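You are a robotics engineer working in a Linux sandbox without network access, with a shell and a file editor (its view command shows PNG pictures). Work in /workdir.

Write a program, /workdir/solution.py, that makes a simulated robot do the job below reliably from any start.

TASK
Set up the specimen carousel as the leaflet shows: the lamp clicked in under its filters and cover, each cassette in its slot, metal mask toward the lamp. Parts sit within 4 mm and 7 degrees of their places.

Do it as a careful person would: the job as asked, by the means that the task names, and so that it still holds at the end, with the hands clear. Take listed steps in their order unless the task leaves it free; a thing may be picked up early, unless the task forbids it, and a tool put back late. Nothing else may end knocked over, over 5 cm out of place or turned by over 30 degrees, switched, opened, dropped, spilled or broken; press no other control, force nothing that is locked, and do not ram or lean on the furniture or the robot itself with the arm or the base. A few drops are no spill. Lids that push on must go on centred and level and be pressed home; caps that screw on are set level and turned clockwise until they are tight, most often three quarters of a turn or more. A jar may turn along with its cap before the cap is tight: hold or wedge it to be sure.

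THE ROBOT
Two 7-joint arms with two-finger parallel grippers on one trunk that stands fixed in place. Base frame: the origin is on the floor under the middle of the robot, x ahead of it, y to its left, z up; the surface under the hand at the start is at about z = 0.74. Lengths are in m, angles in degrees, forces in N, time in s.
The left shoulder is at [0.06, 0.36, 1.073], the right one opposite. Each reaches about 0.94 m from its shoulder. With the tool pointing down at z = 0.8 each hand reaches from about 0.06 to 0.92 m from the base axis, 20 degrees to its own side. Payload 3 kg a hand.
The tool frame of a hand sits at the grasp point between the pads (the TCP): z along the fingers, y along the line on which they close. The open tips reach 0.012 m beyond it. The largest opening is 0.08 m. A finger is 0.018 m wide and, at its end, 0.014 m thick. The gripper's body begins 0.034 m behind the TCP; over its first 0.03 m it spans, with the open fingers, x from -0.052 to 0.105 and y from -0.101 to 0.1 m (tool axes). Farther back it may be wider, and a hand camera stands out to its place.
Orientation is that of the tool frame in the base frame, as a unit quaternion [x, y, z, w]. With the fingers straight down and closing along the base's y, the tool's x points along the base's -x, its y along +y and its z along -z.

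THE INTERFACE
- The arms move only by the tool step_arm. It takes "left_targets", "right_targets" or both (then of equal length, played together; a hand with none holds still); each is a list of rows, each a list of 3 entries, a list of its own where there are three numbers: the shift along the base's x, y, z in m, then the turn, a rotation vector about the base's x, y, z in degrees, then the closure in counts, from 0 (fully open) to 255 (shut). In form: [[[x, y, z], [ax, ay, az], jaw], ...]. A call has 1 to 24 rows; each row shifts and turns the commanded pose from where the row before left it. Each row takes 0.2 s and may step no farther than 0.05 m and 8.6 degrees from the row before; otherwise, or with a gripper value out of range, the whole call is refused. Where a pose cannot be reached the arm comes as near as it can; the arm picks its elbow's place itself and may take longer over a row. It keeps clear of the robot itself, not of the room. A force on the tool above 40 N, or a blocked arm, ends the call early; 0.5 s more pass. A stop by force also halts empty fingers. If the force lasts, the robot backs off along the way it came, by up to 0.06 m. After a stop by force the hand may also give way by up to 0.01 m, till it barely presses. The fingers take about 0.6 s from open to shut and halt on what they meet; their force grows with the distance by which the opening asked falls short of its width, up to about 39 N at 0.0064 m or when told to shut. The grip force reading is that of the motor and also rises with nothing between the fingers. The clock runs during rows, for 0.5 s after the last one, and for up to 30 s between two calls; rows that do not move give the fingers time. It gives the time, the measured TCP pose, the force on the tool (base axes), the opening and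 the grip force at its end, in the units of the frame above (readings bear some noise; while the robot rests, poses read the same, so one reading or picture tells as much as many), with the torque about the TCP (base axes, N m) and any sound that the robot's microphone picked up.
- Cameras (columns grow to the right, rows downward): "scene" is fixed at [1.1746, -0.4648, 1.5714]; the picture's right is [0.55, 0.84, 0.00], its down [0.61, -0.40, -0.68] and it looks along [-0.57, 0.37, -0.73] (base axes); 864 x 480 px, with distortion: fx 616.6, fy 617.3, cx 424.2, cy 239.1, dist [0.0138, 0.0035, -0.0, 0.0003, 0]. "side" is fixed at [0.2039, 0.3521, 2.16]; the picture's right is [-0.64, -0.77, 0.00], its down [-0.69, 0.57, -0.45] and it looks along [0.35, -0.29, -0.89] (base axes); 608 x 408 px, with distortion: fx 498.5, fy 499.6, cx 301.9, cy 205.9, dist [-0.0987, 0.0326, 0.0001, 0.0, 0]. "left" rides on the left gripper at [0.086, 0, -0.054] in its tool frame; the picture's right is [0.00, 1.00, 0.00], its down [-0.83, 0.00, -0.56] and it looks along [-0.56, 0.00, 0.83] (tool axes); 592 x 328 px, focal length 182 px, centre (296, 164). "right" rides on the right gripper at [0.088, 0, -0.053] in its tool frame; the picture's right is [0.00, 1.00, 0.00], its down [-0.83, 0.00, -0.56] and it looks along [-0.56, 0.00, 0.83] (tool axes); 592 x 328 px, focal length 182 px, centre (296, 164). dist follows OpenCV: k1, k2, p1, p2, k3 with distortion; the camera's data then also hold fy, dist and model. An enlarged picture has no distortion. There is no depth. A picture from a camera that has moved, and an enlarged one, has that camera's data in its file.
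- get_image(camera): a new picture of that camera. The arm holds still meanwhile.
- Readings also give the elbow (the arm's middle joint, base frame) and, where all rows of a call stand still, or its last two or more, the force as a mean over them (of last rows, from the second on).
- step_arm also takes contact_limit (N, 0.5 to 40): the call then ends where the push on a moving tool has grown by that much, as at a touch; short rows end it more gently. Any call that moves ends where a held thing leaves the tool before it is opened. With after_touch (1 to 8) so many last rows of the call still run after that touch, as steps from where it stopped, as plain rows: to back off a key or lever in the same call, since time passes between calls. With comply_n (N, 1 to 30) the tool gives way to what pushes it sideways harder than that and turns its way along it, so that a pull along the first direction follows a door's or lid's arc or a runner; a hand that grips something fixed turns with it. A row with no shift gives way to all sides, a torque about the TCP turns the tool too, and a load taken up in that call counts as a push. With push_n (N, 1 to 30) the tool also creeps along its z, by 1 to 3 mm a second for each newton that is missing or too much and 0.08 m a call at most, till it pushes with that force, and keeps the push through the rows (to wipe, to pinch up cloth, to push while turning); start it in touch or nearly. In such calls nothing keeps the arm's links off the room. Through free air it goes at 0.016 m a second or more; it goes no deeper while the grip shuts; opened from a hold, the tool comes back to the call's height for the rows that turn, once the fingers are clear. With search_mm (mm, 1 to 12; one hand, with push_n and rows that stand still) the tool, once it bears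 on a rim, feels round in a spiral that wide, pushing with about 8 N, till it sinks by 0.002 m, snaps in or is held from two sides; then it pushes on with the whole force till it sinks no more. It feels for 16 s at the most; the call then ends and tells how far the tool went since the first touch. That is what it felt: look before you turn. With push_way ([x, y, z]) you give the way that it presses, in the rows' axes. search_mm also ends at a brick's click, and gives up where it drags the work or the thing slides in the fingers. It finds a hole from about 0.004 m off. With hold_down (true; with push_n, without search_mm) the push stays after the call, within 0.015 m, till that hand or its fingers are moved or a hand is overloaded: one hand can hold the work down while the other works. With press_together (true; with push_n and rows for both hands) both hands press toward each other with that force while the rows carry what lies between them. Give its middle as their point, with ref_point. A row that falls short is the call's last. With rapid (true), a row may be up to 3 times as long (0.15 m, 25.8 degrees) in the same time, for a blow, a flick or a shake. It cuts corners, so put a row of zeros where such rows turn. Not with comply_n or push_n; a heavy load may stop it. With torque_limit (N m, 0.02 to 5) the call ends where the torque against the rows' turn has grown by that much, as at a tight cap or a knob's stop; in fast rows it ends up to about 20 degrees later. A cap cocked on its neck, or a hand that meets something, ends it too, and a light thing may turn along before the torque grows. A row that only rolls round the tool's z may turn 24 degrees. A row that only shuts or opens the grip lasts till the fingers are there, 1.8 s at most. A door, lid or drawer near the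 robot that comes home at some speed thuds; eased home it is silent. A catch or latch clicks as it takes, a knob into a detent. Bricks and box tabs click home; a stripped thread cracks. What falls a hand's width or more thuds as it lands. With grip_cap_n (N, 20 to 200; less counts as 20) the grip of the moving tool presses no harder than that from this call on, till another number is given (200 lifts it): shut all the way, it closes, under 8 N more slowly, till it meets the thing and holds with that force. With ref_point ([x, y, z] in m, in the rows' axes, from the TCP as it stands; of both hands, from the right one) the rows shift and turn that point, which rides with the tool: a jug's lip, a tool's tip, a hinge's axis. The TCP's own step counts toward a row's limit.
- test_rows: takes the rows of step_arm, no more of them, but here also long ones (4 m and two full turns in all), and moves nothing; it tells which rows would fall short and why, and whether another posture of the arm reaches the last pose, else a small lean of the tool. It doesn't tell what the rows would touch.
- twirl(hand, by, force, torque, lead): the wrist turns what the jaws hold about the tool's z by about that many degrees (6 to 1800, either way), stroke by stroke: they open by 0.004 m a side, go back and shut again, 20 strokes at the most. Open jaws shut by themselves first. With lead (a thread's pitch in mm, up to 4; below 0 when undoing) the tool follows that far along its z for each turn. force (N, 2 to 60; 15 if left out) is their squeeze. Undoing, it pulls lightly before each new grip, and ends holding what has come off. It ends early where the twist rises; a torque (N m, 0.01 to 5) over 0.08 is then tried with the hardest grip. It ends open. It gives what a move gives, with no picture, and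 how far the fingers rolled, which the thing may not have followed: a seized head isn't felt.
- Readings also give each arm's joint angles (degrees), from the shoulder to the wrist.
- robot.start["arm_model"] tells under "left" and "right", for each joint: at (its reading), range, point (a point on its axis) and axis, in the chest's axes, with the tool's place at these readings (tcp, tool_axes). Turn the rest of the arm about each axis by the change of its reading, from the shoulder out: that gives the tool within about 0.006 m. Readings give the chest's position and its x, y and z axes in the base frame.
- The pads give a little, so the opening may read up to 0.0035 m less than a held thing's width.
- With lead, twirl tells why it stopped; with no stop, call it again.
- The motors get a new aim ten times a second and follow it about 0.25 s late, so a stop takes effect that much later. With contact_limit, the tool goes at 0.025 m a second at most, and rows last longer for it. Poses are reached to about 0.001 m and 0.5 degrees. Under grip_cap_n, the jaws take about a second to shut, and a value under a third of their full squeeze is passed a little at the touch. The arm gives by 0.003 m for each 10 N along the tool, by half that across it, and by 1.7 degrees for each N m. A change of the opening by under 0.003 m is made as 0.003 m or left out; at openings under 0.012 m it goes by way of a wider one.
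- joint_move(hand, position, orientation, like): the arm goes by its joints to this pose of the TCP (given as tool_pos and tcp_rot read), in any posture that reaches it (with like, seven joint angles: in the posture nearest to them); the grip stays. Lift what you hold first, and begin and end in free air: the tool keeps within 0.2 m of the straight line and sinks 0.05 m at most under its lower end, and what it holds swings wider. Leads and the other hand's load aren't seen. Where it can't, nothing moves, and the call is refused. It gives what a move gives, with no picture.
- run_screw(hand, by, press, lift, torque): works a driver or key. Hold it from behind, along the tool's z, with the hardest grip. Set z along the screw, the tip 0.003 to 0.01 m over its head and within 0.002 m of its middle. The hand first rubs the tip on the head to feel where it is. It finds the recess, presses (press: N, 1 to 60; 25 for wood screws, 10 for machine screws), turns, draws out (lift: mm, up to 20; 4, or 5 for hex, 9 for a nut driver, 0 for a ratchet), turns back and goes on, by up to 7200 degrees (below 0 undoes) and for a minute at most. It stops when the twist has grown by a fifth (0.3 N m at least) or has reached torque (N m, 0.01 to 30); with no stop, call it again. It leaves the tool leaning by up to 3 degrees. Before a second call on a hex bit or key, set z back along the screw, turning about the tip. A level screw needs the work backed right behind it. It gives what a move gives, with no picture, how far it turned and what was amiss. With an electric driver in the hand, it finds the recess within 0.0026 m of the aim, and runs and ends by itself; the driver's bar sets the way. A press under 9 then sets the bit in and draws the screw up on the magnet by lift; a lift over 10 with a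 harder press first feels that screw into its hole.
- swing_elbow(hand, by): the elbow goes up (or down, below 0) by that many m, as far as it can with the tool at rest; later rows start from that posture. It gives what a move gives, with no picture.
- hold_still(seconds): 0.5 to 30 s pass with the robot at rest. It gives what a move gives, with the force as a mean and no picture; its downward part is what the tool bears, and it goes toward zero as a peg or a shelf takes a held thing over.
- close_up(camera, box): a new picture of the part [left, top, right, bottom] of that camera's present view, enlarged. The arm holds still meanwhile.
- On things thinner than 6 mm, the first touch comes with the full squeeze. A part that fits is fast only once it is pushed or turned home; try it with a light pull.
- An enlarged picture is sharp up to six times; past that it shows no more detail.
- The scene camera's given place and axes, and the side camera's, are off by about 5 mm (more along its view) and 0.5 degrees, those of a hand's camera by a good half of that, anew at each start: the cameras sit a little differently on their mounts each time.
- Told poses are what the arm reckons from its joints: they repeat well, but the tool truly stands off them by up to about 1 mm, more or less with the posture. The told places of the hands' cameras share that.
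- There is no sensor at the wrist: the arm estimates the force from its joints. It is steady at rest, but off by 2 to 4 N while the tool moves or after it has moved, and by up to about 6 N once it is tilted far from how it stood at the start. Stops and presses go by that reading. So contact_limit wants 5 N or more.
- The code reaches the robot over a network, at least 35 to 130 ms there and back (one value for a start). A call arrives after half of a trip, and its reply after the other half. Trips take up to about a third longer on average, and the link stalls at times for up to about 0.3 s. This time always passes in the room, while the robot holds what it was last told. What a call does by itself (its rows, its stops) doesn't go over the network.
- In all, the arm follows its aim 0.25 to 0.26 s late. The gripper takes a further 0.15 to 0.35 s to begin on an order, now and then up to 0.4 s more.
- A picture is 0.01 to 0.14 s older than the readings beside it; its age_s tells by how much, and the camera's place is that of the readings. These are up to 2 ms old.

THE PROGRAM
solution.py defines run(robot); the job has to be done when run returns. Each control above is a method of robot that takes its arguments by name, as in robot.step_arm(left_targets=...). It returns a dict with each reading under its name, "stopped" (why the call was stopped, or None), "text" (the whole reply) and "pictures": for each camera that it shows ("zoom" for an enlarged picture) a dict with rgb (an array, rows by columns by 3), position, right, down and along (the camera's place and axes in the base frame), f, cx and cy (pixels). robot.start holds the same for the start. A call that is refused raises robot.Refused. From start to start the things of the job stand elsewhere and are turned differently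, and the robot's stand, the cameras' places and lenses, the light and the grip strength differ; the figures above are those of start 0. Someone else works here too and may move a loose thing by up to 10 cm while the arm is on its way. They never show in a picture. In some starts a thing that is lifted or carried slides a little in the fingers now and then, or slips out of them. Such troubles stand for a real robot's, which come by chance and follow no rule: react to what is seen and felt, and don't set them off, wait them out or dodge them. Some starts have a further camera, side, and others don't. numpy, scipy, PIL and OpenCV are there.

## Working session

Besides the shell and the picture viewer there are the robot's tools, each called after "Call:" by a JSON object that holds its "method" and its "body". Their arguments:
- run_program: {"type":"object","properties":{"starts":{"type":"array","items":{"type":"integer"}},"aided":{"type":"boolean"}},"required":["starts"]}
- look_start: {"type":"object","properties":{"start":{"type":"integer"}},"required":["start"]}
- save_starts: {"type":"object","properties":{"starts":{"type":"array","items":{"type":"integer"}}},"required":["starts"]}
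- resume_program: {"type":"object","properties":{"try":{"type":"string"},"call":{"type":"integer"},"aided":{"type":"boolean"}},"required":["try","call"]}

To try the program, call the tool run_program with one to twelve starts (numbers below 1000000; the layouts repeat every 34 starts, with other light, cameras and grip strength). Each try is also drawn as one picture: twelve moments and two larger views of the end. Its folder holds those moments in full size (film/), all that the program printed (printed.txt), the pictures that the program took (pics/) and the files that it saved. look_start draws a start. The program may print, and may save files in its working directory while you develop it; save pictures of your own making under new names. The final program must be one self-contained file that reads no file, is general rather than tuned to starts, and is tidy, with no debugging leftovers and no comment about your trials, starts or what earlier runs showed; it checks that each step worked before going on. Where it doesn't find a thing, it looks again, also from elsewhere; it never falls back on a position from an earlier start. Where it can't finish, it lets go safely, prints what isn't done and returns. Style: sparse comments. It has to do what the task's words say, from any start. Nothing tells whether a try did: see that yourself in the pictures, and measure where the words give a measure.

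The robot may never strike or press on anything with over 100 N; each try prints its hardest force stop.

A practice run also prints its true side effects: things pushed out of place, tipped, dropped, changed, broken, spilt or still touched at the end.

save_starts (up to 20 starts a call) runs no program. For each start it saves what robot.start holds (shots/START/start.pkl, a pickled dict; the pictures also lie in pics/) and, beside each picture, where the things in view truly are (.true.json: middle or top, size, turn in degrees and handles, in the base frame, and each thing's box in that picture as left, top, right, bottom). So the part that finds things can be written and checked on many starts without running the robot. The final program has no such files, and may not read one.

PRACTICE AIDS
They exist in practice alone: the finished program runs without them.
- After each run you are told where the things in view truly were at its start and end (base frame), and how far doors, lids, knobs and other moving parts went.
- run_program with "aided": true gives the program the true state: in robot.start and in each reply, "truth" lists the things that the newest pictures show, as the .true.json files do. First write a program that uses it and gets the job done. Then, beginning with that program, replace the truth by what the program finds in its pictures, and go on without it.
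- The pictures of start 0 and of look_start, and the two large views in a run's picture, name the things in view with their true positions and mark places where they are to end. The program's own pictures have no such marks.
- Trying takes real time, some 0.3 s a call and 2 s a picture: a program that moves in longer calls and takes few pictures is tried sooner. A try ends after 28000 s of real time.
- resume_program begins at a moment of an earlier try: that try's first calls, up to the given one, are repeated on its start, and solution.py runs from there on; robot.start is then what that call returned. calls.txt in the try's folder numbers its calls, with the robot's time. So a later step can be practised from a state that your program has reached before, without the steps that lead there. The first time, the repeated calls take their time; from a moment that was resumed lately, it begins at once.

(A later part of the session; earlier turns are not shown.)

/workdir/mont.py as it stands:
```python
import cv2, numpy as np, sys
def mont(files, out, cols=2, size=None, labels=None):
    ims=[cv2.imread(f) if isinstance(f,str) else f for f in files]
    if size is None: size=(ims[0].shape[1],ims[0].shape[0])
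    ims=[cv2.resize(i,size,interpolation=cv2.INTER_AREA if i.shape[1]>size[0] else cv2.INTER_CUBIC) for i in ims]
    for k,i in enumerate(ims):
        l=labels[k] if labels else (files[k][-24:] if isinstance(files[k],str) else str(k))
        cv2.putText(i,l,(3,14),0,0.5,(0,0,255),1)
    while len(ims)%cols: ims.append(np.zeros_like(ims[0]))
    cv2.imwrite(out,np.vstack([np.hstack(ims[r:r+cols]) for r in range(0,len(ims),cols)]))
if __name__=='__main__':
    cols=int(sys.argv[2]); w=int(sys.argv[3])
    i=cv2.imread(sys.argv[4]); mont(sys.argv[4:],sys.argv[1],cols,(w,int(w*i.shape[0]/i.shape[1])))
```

View /workdir/v/a.png

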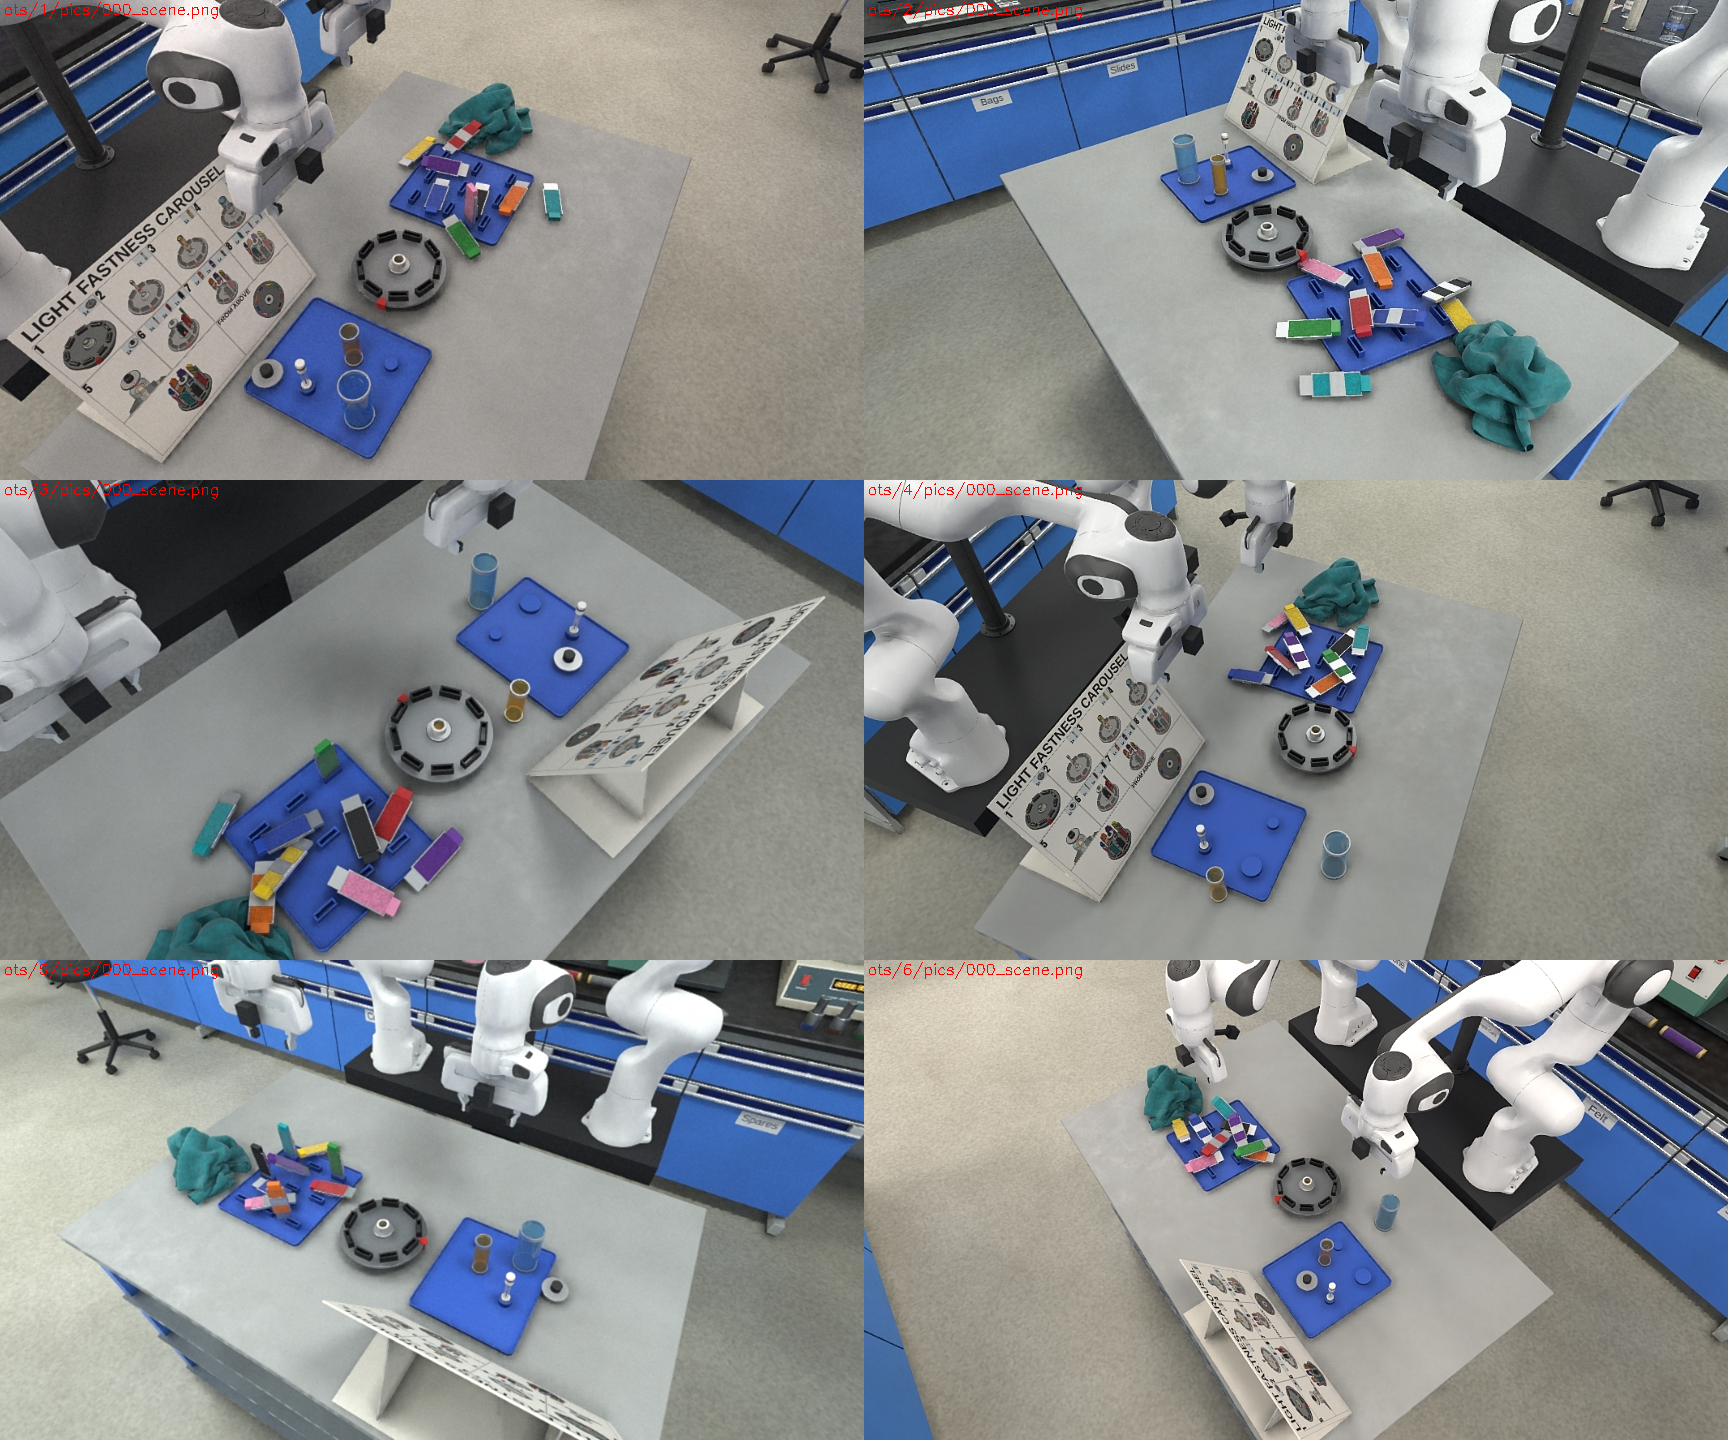

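View /workdir/v/b.png

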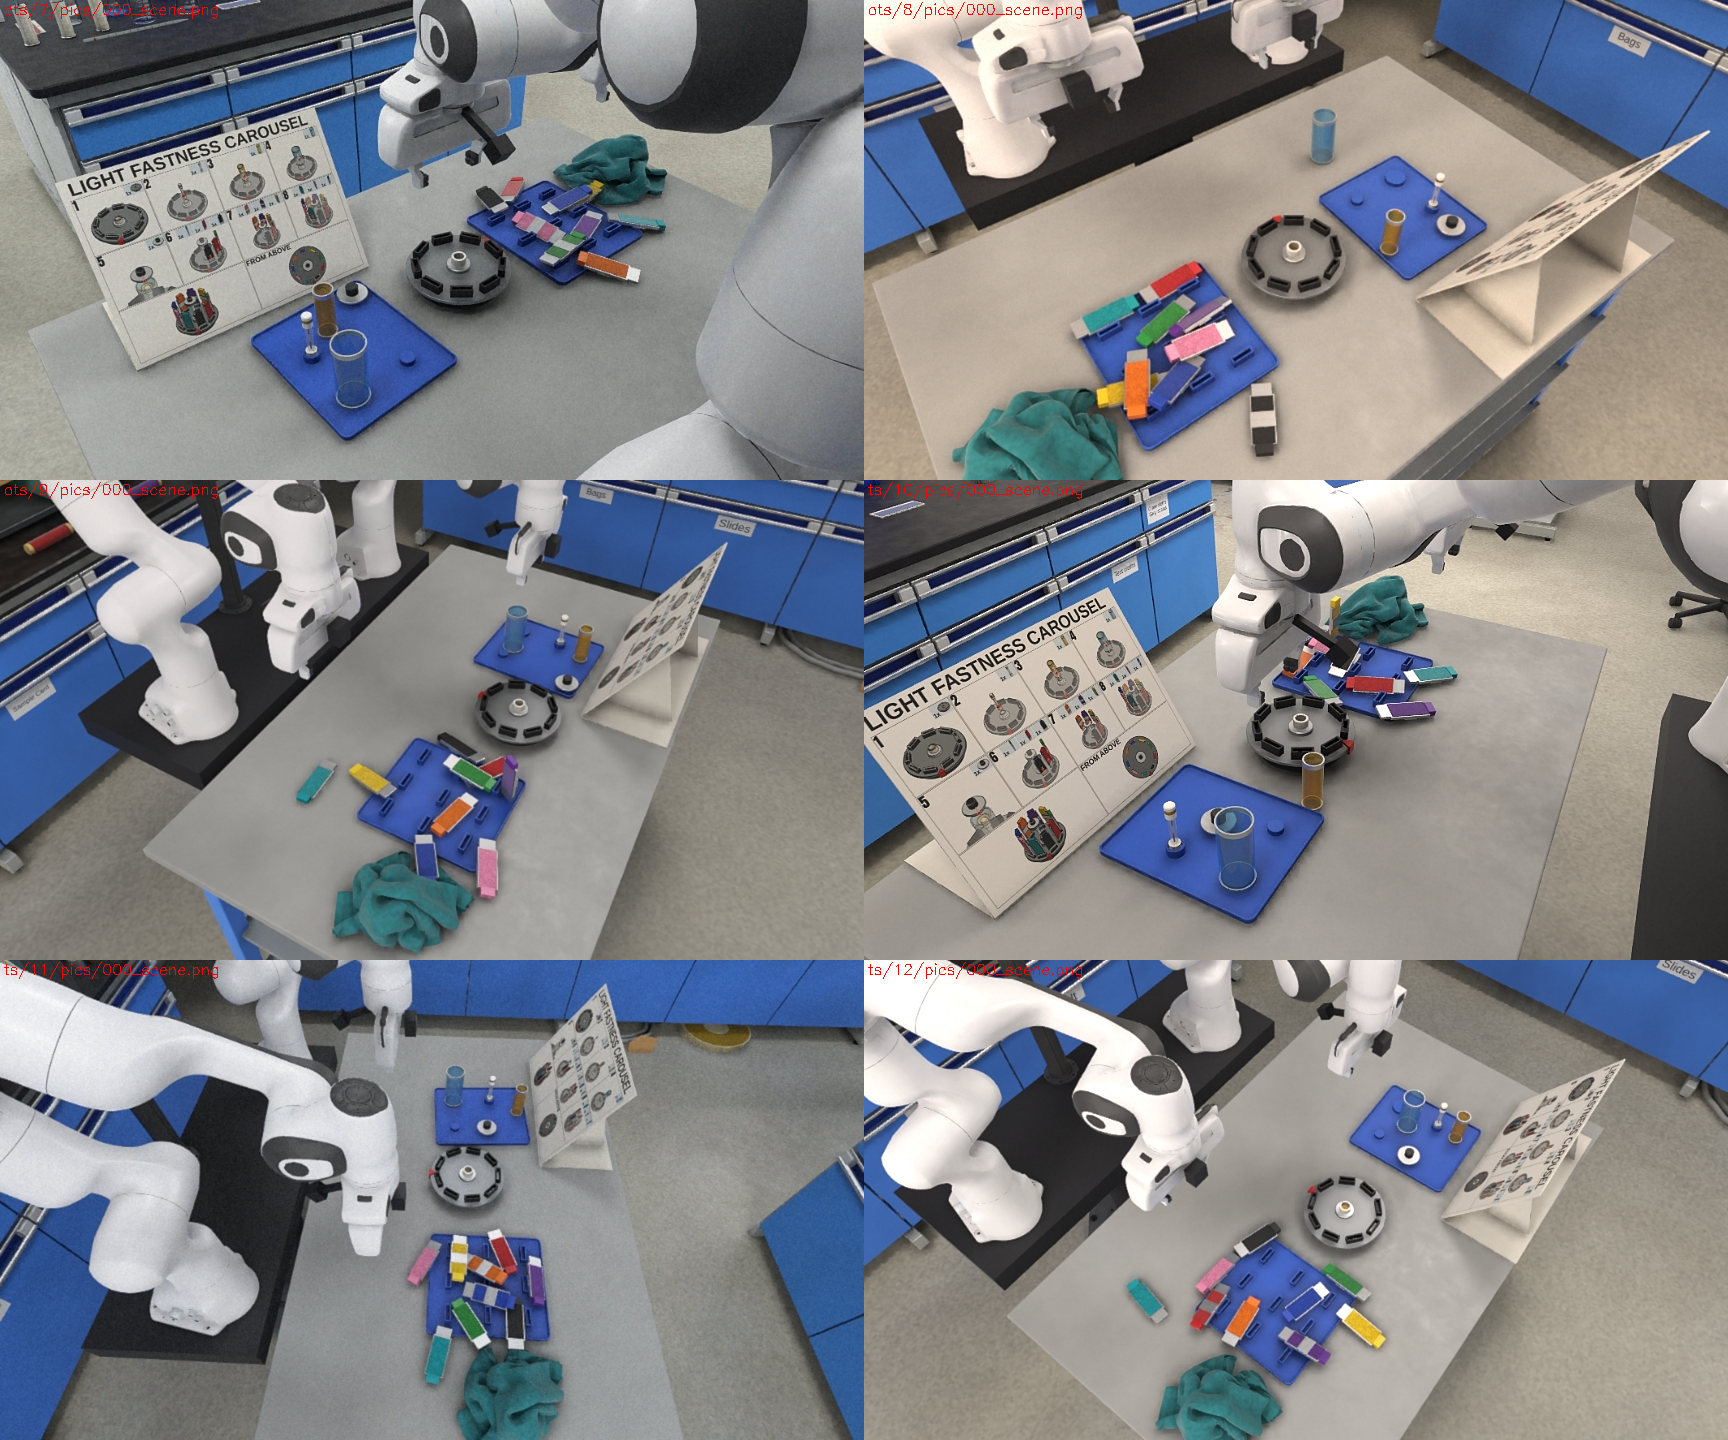

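```bash
cd /workdir; python3 mont.py v/a.png 3 640 shots/{13,14,15,16,17,18,19,20,21,22,23,24}/pics/000_scene.png
python3 mont.py v/b.png 3 640 shots/{25,26,27,28,29,30,31,32,33}/pics/000_scene.png
python3 -c "
import json,pickle,glob
for s in range(34):
    T={}
    for f in glob.glob('shots/%d/pics/*.true.json'%s):
        for t in json.load(open(f))['things']: T[(t['name'],tuple(t['centre']))]=t
    st=pickle.load(open('shots/%d/start.pkl'%s,'rb'))
    o='%2d '%s
    for n in ['specimen carousel','xenon lamp','narrow filter','wide filter','lamp cover','leaflet']:
        for k,t in T.items():
            if k[0]==n: o+='%s(%.2f %.2f %.3f y%d t%d) '%(n.split()[0][:4]+n.split()[-1][:3],*t['centre'],t['yaw'],t['tilt'])
    print(o)
    print('     ',' '.join('(%.2f %.2f %.3f t%d)'%(*t['centre'],t['tilt']) for k,t in T.items() if 'cass' in k[0]), list(st['pictures'])[3:], set(k[0] for k in T)-{'specimen carousel','xenon lamp','narrow filter','wide filter','lamp cover','leaflet','swatch cassette','panel cassette','parts tray'})
"
```

```text
 0 speccar(0.66 -0.04 0.769 y-84 t0) xenolam(0.67 0.26 0.791 y-90 t0) narrfil(0.66 0.17 0.792 y-41 t0) widefil(0.41 0.19 0.796 y-100 t0) lampcov(0.73 0.17 0.759 y-1 t0) leaflea(0.89 0.26 0.873 y-90 t0) 
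      (0.75 -0.38 0.754 t91) (0.62 -0.45 0.757 t94) (0.76 -0.32 0.764 t109) (0.68 -0.24 0.753 t92) (0.62 -0.18 0.752 t92) (0.52 -0.23 0.756 t90) (0.78 -0.24 0.752 t91) (0.59 -0.29 0.751 t89) (0.52 -0.45 0.753 t97) ['side'] set()
 1 speccar(0.66 0.03 0.769 y9 t0) xenolam(0.64 -0.26 0.791 y90 t0) narrfil(0.68 -0.17 0.792 y-137 t0) widefil(0.74 -0.26 0.801 y90 t0) lampcov(0.56 -0.27 0.759 y-84 t0) leaflea(0.41 -0.26 0.873 y90 t0) 
      (0.71 0.29 0.751 t89) (0.59 0.46 0.763 t76) (0.72 0.18 0.754 t95) (0.51 0.38 0.751 t86) (0.60 0.35 0.758 t90) (0.78 0.34 0.754 t90) (0.62 0.26 0.751 t89) (0.72 0.22 0.801 t0) (0.86 0.37 0.746 t89) ['side'] set()
 2 speccar(0.68 -0.09 0.769 y-167 t0) xenolam(0.59 -0.40 0.791 y88 t0) narrfil(0.66 -0.32 0.792 y52 t0) widefil(0.69 -0.41 0.801 y88 t0) lampcov(0.55 -0.31 0.759 y78 t0) leaflea(0.36 -0.43 0.873 y89 t0) 
      (0.49 0.22 0.760 t101) (0.66 0.16 0.756 t86) (0.76 0.14 0.754 t80) (0.53 0.28 0.756 t88) (0.48 0.03 0.746 t89) (0.55 0.09 0.753 t92) (0.63 0.21 0.765 t72) (0.65 0.05 0.758 t94) (0.79 0.25 0.750 t90) ['side'] set()
 3 speccar(0.72 -0.06 0.769 y-90 t0) xenolam(0.74 0.29 0.791 y-88 t0) narrfil(0.78 0.08 0.787 y13 t0) widefil(0.56 0.23 0.796 y-100 t0) lampcov(0.78 0.23 0.759 y-87 t0) 
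      (0.76 -0.26 0.761 t98) (0.78 -0.22 0.753 t85) (0.65 -0.23 0.801 t0) (0.73 -0.39 0.765 t79) (0.88 -0.21 0.752 t88) (0.74 -0.44 0.757 t85) (0.69 -0.35 0.755 t90) (0.84 -0.33 0.760 t102) (0.59 -0.42 0.752 t87) ['side'] {'teal t-shirt'}
 4 speccar(0.74 -0.02 0.769 y89 t0) xenolam(0.64 -0.35 0.791 y90 t0) narrfil(0.70 -0.43 0.787 y94 t0) widefil(0.89 -0.29 0.796 y-165 t0) lampcov(0.57 -0.25 0.759 y94 t0) leaflea(0.41 -0.32 0.873 y89 t0) 
      (0.70 0.28 0.753 t92) (0.58 0.17 0.760 t87) (0.71 0.20 0.765 t89) (0.56 0.31 0.765 t88) (0.60 0.21 0.761 t79) (0.71 0.15 0.753 t91) (0.53 0.09 0.754 t98) (0.51 0.31 0.751 t90) (0.74 0.31 0.765 t95) ['side'] set()
 5 speccar(0.70 0.01 0.769 y-169 t0) xenolam(0.71 0.30 0.791 y-90 t0) narrfil(0.67 0.23 0.792 y14 t0) widefil(0.61 0.30 0.801 y-90 t0) lampcov(0.64 0.38 0.755 y62 t4) 
      (0.69 -0.34 0.801 t3) (0.64 -0.17 0.754 t93) (0.60 -0.18 0.801 t0) (0.54 -0.29 0.754 t80) (0.65 -0.29 0.785 t46) (0.76 -0.22 0.801 t0) (0.71 -0.30 0.751 t89) (0.75 -0.27 0.763 t88) (0.60 -0.34 0.801 t0) ['side'] set()
 6 speccar(0.53 0.12 0.769 y83 t0) xenolam(0.67 0.41 0.791 y-91 t0) narrfil(0.62 0.32 0.792 y-163 t0) widefil(0.42 0.32 0.796 y85 t0) lampcov(0.69 0.34 0.759 y134 t0) 
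      (0.57 -0.17 0.762 t97) (0.66 -0.15 0.768 t83) (0.58 -0.08 0.765 t89) (0.72 -0.26 0.764 t105) (0.58 -0.16 0.767 t77) (0.58 -0.06 0.754 t92) (0.66 -0.24 0.752 t86) (0.72 -0.12 0.758 t85) (0.57 -0.25 0.761 t89) ['side'] set()
 7 speccar(0.64 0.09 0.769 y12 t0) xenolam(0.64 0.39 0.791 y-87 t0) narrfil(0.67 0.34 0.792 y-111 t0) widefil(0.54 0.39 0.801 y-87 t0) lampcov(0.72 0.27 0.759 y38 t0) 
      (0.77 -0.12 0.759 t99) (0.78 -0.19 0.754 t95) (0.56 -0.10 0.764 t89) (0.66 -0.28 0.757 t81) (0.59 -0.21 0.751 t89) (0.48 -0.14 0.752 t82) (0.67 -0.24 0.760 t80) (0.64 -0.12 0.757 t90) (0.54 -0.29 0.754 t96) ['side'] {'teal t-shirt'}
 8 speccar(0.66 -0.05 0.769 y-107 t0) xenolam(0.72 0.25 0.791 y-90 t0) narrfil(0.74 0.11 0.792 y70 t0) widefil(0.46 0.18 0.796 y-107 t0) lampcov(0.77 0.24 0.759 y-9 t0) 
      (0.87 -0.27 0.745 t88) (0.57 -0.25 0.754 t90) (0.64 -0.30 0.751 t89) (0.72 -0.40 0.753 t86) (0.67 -0.25 0.760 t86) (0.72 -0.39 0.765 t89) (0.75 -0.34 0.762 t75) (0.71 -0.28 0.760 t81) (0.57 -0.38 0.755 t92) ['side'] set()
 9 speccar(0.67 -0.03 0.769 y-94 t0) xenolam(0.67 0.26 0.791 y-93 t0) narrfil(0.73 0.23 0.792 y90 t0) widefil(0.57 0.19 0.801 y-112 t0) lampcov(0.73 0.12 0.759 y51 t0) leaflea(0.89 0.26 0.873 y-90 t0) 
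      (0.60 -0.18 0.752 t92) (0.69 -0.21 0.755 t84) (0.66 -0.24 0.763 t95) (0.49 -0.34 0.753 t97) (0.74 -0.24 0.801 t0) (0.67 -0.33 0.751 t89) (0.68 -0.45 0.759 t83) (0.78 -0.41 0.753 t94) (0.39 -0.39 0.746 t89) ['side'] set()
10 speccar(0.72 -0.01 0.769 y-90 t0) xenolam(0.77 0.30 0.791 y-90 t0) narrfil(0.64 0.12 0.787 y108 t0) widefil(0.66 0.30 0.801 y-90 t0) lampcov(0.74 0.23 0.759 y26 t0) 
      (0.77 -0.28 0.760 t79) (0.67 -0.22 0.758 t93) (0.76 -0.15 0.755 t92) (0.82 -0.34 0.802 t3) (0.59 -0.17 0.754 t96) (0.85 -0.23 0.754 t90) (0.88 -0.34 0.753 t94) (0.80 -0.30 0.759 t82) (0.59 -0.31 0.754 t96) ['side'] set()
11 speccar(0.59 -0.03 0.769 y-92 t0) xenolam(0.66 0.26 0.791 y-86 t0) narrfil(0.73 0.22 0.792 y125 t0) widefil(0.55 0.26 0.801 y-86 t0) lampcov(0.65 0.15 0.759 y59 t0) 
      (0.69 -0.40 0.754 t93) (0.67 -0.23 0.753 t92) (0.60 -0.40 0.754 t93) (0.57 -0.26 0.762 t90) (0.74 -0.30 0.758 t90) (0.63 -0.28 0.762 t75) (0.64 -0.34 0.761 t82) (0.49 -0.27 0.754 t95) (0.53 -0.47 0.751 t95) ['side'] {'teal t-shirt'}
12 speccar(0.67 0.10 0.769 y-89 t0) xenolam(0.71 0.46 0.791 y-88 t0) narrfil(0.77 0.45 0.792 y5 t0) widefil(0.65 0.41 0.801 y37 t0) lampcov(0.70 0.34 0.759 y-89 t0) 
      (0.56 -0.07 0.756 t91) (0.58 -0.25 0.759 t88) (0.78 -0.03 0.752 t90) (0.86 -0.09 0.751 t95) (0.79 -0.20 0.759 t87) (0.65 -0.23 0.753 t92) (0.73 -0.12 0.751 t89) (0.54 -0.18 0.752 t91) (0.46 -0.32 0.746 t89) ['side'] set()
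13 speccar(0.71 0.07 0.769 y-87 t0) xenolam(0.70 0.36 0.791 y-91 t0) narrfil(0.66 0.21 0.792 y-6 t0) widefil(0.60 0.36 0.801 y-91 t0) lampcov(0.70 0.29 0.759 y-84 t0) 
      (0.73 -0.29 0.767 t84) (0.85 -0.27 0.753 t97) (0.67 -0.34 0.754 t91) (0.82 -0.13 0.755 t87) (0.67 -0.13 0.753 t92) (0.61 -0.22 0.764 t83) (0.75 -0.12 0.754 t93) (0.74 -0.23 0.751 t89) (0.59 -0.35 0.749 t86) ['side'] {'teal t-shirt'}
14 speccar(0.66 0.01 0.769 y-2 t0) xenolam(0.77 0.30 0.791 y-90 t0) narrfil(0.66 0.16 0.792 y57 t0) widefil(0.52 0.25 0.796 y-171 t0) lampcov(0.81 0.17 0.759 y-60 t0) 
      (0.74 -0.22 0.759 t86) (0.74 -0.15 0.766 t90) (0.68 -0.32 0.753 t92) (0.90 -0.33 0.751 t95) (0.76 -0.16 0.755 t85) (0.89 -0.13 0.750 t91) (0.85 -0.26 0.760 t102) (0.77 -0.35 0.754 t93) (0.62 -0.36 0.756 t88) ['side'] {'teal t-shirt'}
15 speccar(0.63 0.00 0.769 y-106 t0) xenolam(0.67 0.30 0.791 y-90 t0) narrfil(0.71 0.21 0.792 y-84 t0) widefil(0.47 0.27 0.796 y86 t0) lampcov(0.64 0.21 0.759 y-37 t0) 
      (0.62 -0.40 0.754 t95) (0.58 -0.20 0.763 t94) (0.69 -0.37 0.760 t85) (0.65 -0.40 0.762 t81) (0.53 -0.24 0.800 t13) (0.55 -0.26 0.801 t3) (0.58 -0.25 0.751 t89) (0.66 -0.18 0.765 t89) (0.44 -0.37 0.746 t89) ['side'] {'teal t-shirt'}
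16 speccar(0.53 0.05 0.769 y15 t0) xenolam(0.65 0.36 0.791 y-93 t0) narrfil(0.71 0.38 0.792 y95 t0) widefil(0.53 0.30 0.801 y140 t0) lampcov(0.66 0.29 0.759 y2 t0) 
      (0.68 -0.30 0.754 t93) (0.79 -0.16 0.752 t97) (0.59 -0.22 0.763 t98) (0.74 -0.08 0.755 t78) (0.68 -0.20 0.764 t74) (0.69 -0.23 0.763 t77) (0.66 -0.16 0.760 t79) (0.64 -0.36 0.762 t79) (0.48 -0.32 0.753 t96) ['side'] {'teal t-shirt'}
17 speccar(0.65 0.09 0.769 y-100 t0) xenolam(0.72 0.39 0.791 y-90 t0) narrfil(0.80 0.42 0.792 y-157 t0) widefil(0.61 0.33 0.801 y-3 t0) lampcov(0.75 0.48 0.754 y-8 t0) 
      (0.58 -0.10 0.756 t90) (0.62 -0.20 0.781 t72) (0.65 -0.12 0.766 t73) (0.74 -0.17 0.761 t76) (0.60 -0.20 0.765 t83) (0.68 -0.29 0.756 t92) (0.81 -0.12 0.755 t91) (0.70 -0.23 0.766 t83) (0.48 -0.20 0.746 t89) ['side'] set()
18 speccar(0.66 0.16 0.769 y-97 t0) xenolam(0.66 0.45 0.791 y-95 t0) narrfil(0.71 0.45 0.792 y33 t0) widefil(0.46 0.39 0.796 y-134 t0) lampcov(0.66 0.38 0.759 y-68 t0) 
      (0.58 -0.01 0.754 t93) (0.66 -0.11 0.763 t92) (0.68 -0.03 0.753 t92) (0.67 -0.14 0.751 t89) (0.67 -0.25 0.755 t90) (0.78 -0.11 0.753 t82) (0.78 0.01 0.751 t92) (0.59 -0.12 0.751 t89) (0.43 -0.20 0.746 t89) ['side'] set()
19 speccar(0.67 0.02 0.769 y-90 t0) xenolam(0.67 0.30 0.791 y-90 t0) narrfil(0.56 0.16 0.792 y-163 t0) widefil(0.45 0.24 0.796 y-37 t0) lampcov(0.70 0.21 0.759 y124 t0) 
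      (0.49 -0.21 0.753 t94) (0.57 -0.29 0.762 t79) (0.80 -0.23 0.752 t96) (0.73 -0.32 0.764 t94) (0.69 -0.21 0.758 t79) (0.64 -0.30 0.756 t90) (0.49 -0.29 0.753 t82) (0.64 -0.18 0.764 t98) (0.52 -0.40 0.753 t96) ['side'] set()
20 speccar(0.55 0.12 0.769 y178 t0) xenolam(0.67 0.41 0.791 y-90 t0) narrfil(0.58 0.28 0.792 y116 t0) widefil(0.44 0.36 0.796 y-11 t0) lampcov(0.61 0.39 0.759 y159 t1) 
      (0.68 -0.15 0.751 t89) (0.70 -0.03 0.752 t90) (0.60 -0.03 0.753 t97) (0.74 -0.08 0.760 t103) (0.78 -0.19 0.754 t81) (0.65 -0.27 0.760 t98) (0.73 -0.24 0.764 t92) (0.49 -0.15 0.753 t83) (0.54 -0.30 0.751 t93) ['side'] set()
21 speccar(0.67 0.01 0.769 y2 t0) xenolam(0.66 0.31 0.791 y-96 t0) narrfil(0.60 0.19 0.792 y159 t0) widefil(0.59 0.28 0.801 y17 t0) lampcov(0.73 0.33 0.759 y-65 t0) 
      (0.61 -0.27 0.761 t79) (0.59 -0.34 0.753 t92) (0.67 -0.31 0.751 t89) (0.80 -0.37 0.746 t89) (0.49 -0.23 0.753 t93) (0.68 -0.18 0.753 t92) (0.79 -0.13 0.751 t81) (0.56 -0.24 0.764 t85) (0.49 -0.30 0.753 t97) ['side'] set()
22 speccar(0.56 0.05 0.769 y13 t0) xenolam(0.65 0.36 0.791 y-91 t0) narrfil(0.63 0.23 0.792 y102 t0) widefil(0.54 0.36 0.801 y-91 t0) lampcov(0.72 0.38 0.759 y8 t0) leaflea(0.88 0.34 0.873 y-89 t0) 
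      (0.68 -0.30 0.754 t93) (0.62 -0.15 0.767 t72) (0.60 -0.33 0.756 t97) (0.68 -0.28 0.763 t87) (0.73 -0.08 0.753 t92) (0.78 -0.19 0.754 t96) (0.58 -0.15 0.759 t84) (0.64 -0.23 0.768 t83) (0.41 -0.35 0.746 t89) ['side'] set()
23 speccar(0.59 0.06 0.769 y-95 t0) xenolam(0.65 0.36 0.791 y-88 t0) narrfil(0.71 0.32 0.792 y-82 t0) widefil(0.54 0.36 0.801 y-88 t0) lampcov(0.73 0.25 0.759 y-89 t0) 
      (0.61 -0.33 0.755 t96) (0.73 -0.21 0.765 t88) (0.62 -0.16 0.764 t91) (0.68 -0.34 0.760 t96) (0.61 -0.11 0.754 t93) (0.74 -0.14 0.761 t103) (0.66 -0.20 0.751 t89) (0.59 -0.23 0.751 t89) (0.52 -0.35 0.752 t94) ['side'] set()
24 speccar(0.57 -0.01 0.769 y11 t0) xenolam(0.67 0.30 0.791 y-91 t0) narrfil(0.60 0.16 0.792 y112 t0) widefil(0.54 0.26 0.801 y-27 t0) lampcov(0.71 0.18 0.759 y-5 t0) 
      (0.61 -0.38 0.759 t100) (0.59 -0.20 0.757 t84) (0.59 -0.23 0.751 t87) (0.69 -0.32 0.751 t89) (0.65 -0.23 0.768 t84) (0.57 -0.20 0.767 t91) (0.68 -0.29 0.761 t91) (0.55 -0.40 0.752 t95) (0.40 -0.35 0.746 t89) ['side'] set()
25 speccar(0.61 0.12 0.769 y-85 t0) xenolam(0.67 0.41 0.791 y-90 t0) narrfil(0.75 0.28 0.792 y-86 t0) widefil(0.58 0.35 0.801 y-58 t0) lampcov(0.73 0.37 0.759 y-113 t0) 
      (0.65 -0.15 0.766 t85) (0.61 -0.12 0.758 t87) (0.72 -0.12 0.759 t86) (0.81 -0.09 0.751 t95) (0.58 -0.22 0.751 t89) (0.78 -0.03 0.752 t92) (0.50 -0.15 0.755 t80) (0.67 -0.20 0.801 t0) (0.49 -0.25 0.753 t97) ['side'] set()
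26 speccar(0.60 0.15 0.769 y75 t0) xenolam(0.67 0.46 0.791 y-90 t0) narrfil(0.75 0.27 0.787 y145 t0) widefil(0.44 0.42 0.796 y-125 t0) lampcov(0.71 0.53 0.755 y-178 t4) 
      (0.78 -0.18 0.753 t82) (0.59 -0.04 0.753 t92) (0.58 -0.23 0.756 t100) (0.70 -0.24 0.757 t84) (0.63 -0.03 0.765 t90) (0.64 -0.21 0.764 t82) (0.68 -0.02 0.752 t85) (0.71 -0.03 0.765 t90) (0.49 -0.22 0.752 t86) ['side'] {'teal t-shirt'}
27 speccar(0.69 0.16 0.769 y-80 t0) xenolam(0.71 0.46 0.791 y-90 t0) narrfil(0.69 0.41 0.792 y114 t0) widefil(0.48 0.45 0.796 y120 t0) lampcov(0.79 0.46 0.759 y122 t0) 
      (0.74 -0.02 0.764 t88) (0.83 -0.07 0.753 t96) (0.85 -0.18 0.751 t95) (0.68 -0.15 0.758 t86) (0.54 -0.12 0.753 t93) (0.77 -0.23 0.756 t86) (0.68 -0.06 0.763 t81) (0.73 -0.03 0.753 t92) (0.59 -0.24 0.754 t90) ['side'] {'teal t-shirt'}
28 speccar(0.72 -0.01 0.769 y-83 t0) xenolam(0.77 0.30 0.791 y-90 t0) narrfil(0.62 0.17 0.792 y-166 t0) widefil(0.52 0.25 0.796 y-143 t0) lampcov(0.79 0.20 0.759 y-90 t0) 
      (0.66 -0.41 0.753 t97) (0.77 -0.24 0.751 t89) (0.69 -0.45 0.748 t87) (0.80 -0.12 0.753 t96) (0.78 -0.35 0.753 t85) (0.70 -0.24 0.751 t89) (0.59 -0.29 0.753 t96) (0.68 -0.22 0.763 t91) (0.58 -0.34 0.752 t96) ['side'] set()
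29 speccar(0.68 0.04 0.769 y-90 t0) xenolam(0.71 0.35 0.791 y-90 t0) narrfil(0.67 0.17 0.787 y-174 t0) widefil(0.48 0.29 0.796 y-57 t0) lampcov(0.70 0.26 0.759 y145 t0) 
      (0.54 -0.09 0.752 t92) (0.70 -0.15 0.759 t86) (0.80 -0.14 0.755 t92) (0.73 -0.22 0.751 t89) (0.62 -0.18 0.761 t76) (0.71 -0.34 0.755 t91) (0.65 -0.23 0.751 t89) (0.63 -0.12 0.761 t79) (0.55 -0.27 0.755 t99) ['side'] set()
30 speccar(0.72 -0.09 0.769 y101 t0) xenolam(0.59 -0.42 0.791 y95 t0) narrfil(0.61 -0.32 0.792 y141 t0) widefil(0.70 -0.41 0.801 y95 t0) lampcov(0.51 -0.30 0.759 y92 t0) 
      (0.47 0.11 0.754 t96) (0.46 0.25 0.750 t91) (0.71 0.19 0.759 t94) (0.51 0.20 0.761 t94) (0.45 0.15 0.763 t106) (0.57 0.31 0.763 t76) (0.57 0.15 0.751 t89) (0.44 0.05 0.750 t94) (0.83 0.23 0.746 t89) ['side'] {'teal t-shirt'}
31 speccar(0.63 0.09 0.769 y-5 t0) xenolam(0.71 0.41 0.791 y-90 t0) narrfil(0.65 0.30 0.792 y45 t0) widefil(0.48 0.33 0.796 y-120 t0) lampcov(0.74 0.28 0.759 y44 t0) 
      (0.60 -0.12 0.754 t90) (0.64 -0.26 0.753 t85) (0.60 -0.18 0.766 t99) (0.72 -0.12 0.757 t92) (0.74 -0.04 0.756 t90) (0.79 -0.22 0.761 t103) (0.81 -0.03 0.754 t96) (0.62 -0.25 0.764 t83) (0.47 -0.21 0.746 t89) ['side'] {'teal t-shirt'}
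32 speccar(0.62 -0.11 0.769 y84 t0) xenolam(0.57 -0.41 0.791 y91 t0) narrfil(0.61 -0.28 0.792 y160 t0) widefil(0.78 -0.36 0.796 y15 t0) lampcov(0.51 -0.31 0.759 y5 t0) leaflea(0.36 -0.41 0.873 y90 t0) 
      (0.78 0.08 0.751 t82) (0.47 0.21 0.753 t96) (0.66 0.07 0.753 t85) (0.50 0.32 0.756 t89) (0.59 0.20 0.762 t92) (0.58 0.21 0.751 t89) (0.59 0.26 0.762 t95) (0.54 0.15 0.763 t78) (0.76 0.35 0.746 t89) ['side'] set()
33 speccar(0.55 0.05 0.769 y-17 t0) xenolam(0.67 0.35 0.791 y-90 t0) narrfil(0.54 0.22 0.792 y-48 t0) widefil(0.47 0.28 0.796 y-160 t0) lampcov(0.73 0.22 0.759 y147 t0) 
      (0.66 -0.31 0.755 t83) (0.58 -0.12 0.753 t85) (0.80 -0.16 0.752 t95) (0.75 -0.24 0.760 t103) (0.58 -0.29 0.753 t92) (0.62 -0.25 0.764 t86) (0.75 -0.18 0.764 t91) (0.77 -0.28 0.762 t95) (0.42 -0.32 0.746 t89) ['side'] {'teal t-shirt'}
```

View /workdir/v/a.png

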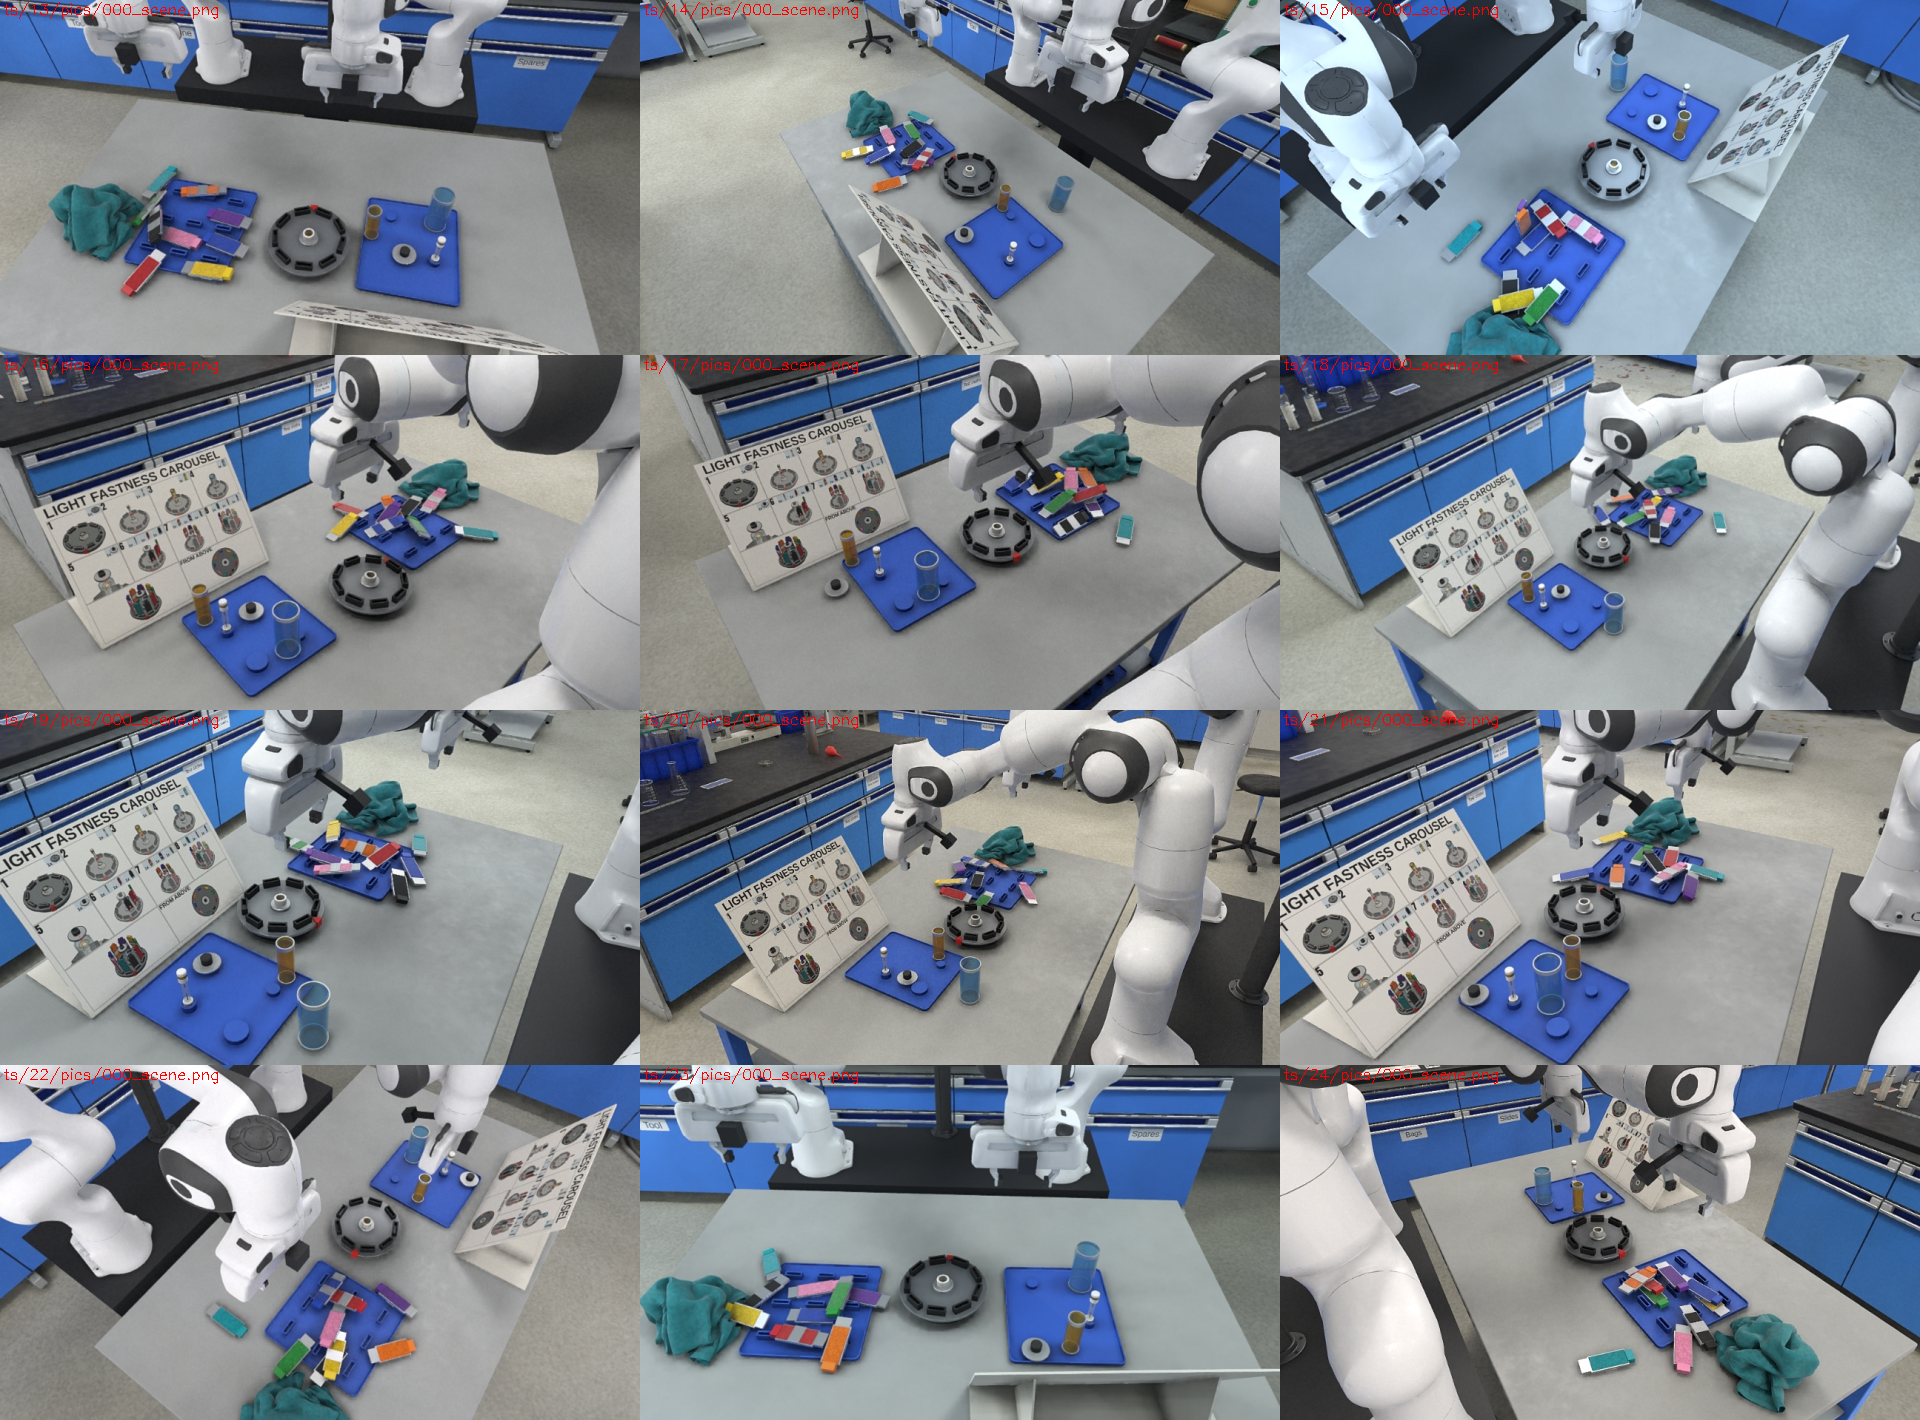

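View /workdir/v/b.png

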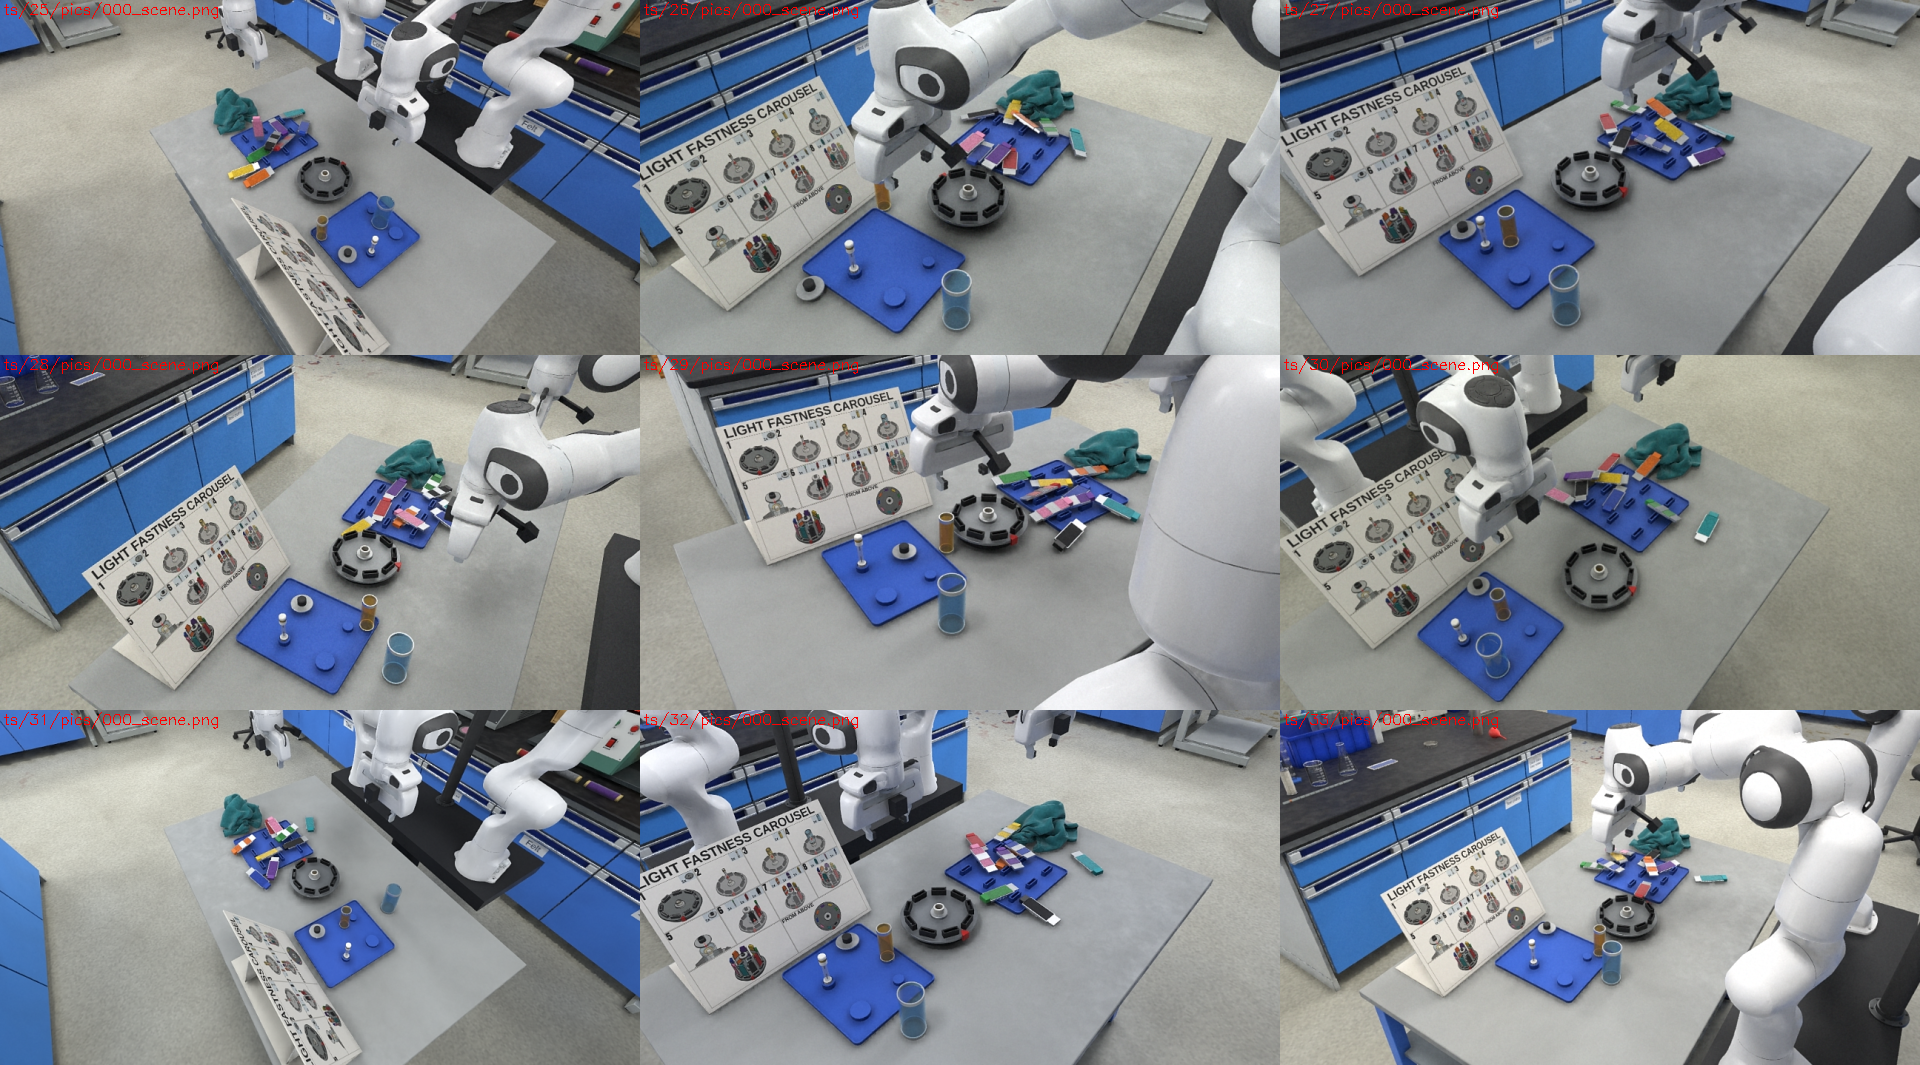

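```bash
cd /workdir; cat > solution.py <<'E'
import numpy as np, cv2, json, time
def run(robot):
    s=robot.start
    print([k for k in s]); print(json.dumps(s.get('truth'))[:6000])
    print([m for m in dir(robot) if not m.startswith('_')])
    def cu(cam,box,name):
        r=robot.close_up(camera=cam,box=box)
        p=r['pictures']['zoom']
        print(name,{k:(v.shape if k=='rgb' else v) for k,v in p.items()}, r['time'] if 'time' in r else r.keys())
        cv2.imwrite(name+'.png',p['rgb'][...,::-1])
        return r
    r=cu('scene',[0,100,340,440],'leaf_all')
    print(r['text'])
    cu('scene',[0,170,170,310],'leaf_a')
    cu('scene',[130,120,300,260],'leaf_b')
    cu('scene',[60,270,230,410],'leaf_c')
    cu('scene',[190,190,340,320],'leaf_d')
    cu('scene',[370,200,510,300],'car')
    cu('scene',[270,290,420,430],'parts')
    cu('left',[200,50,400,200],'l')
E
```

```text
(no output)
```

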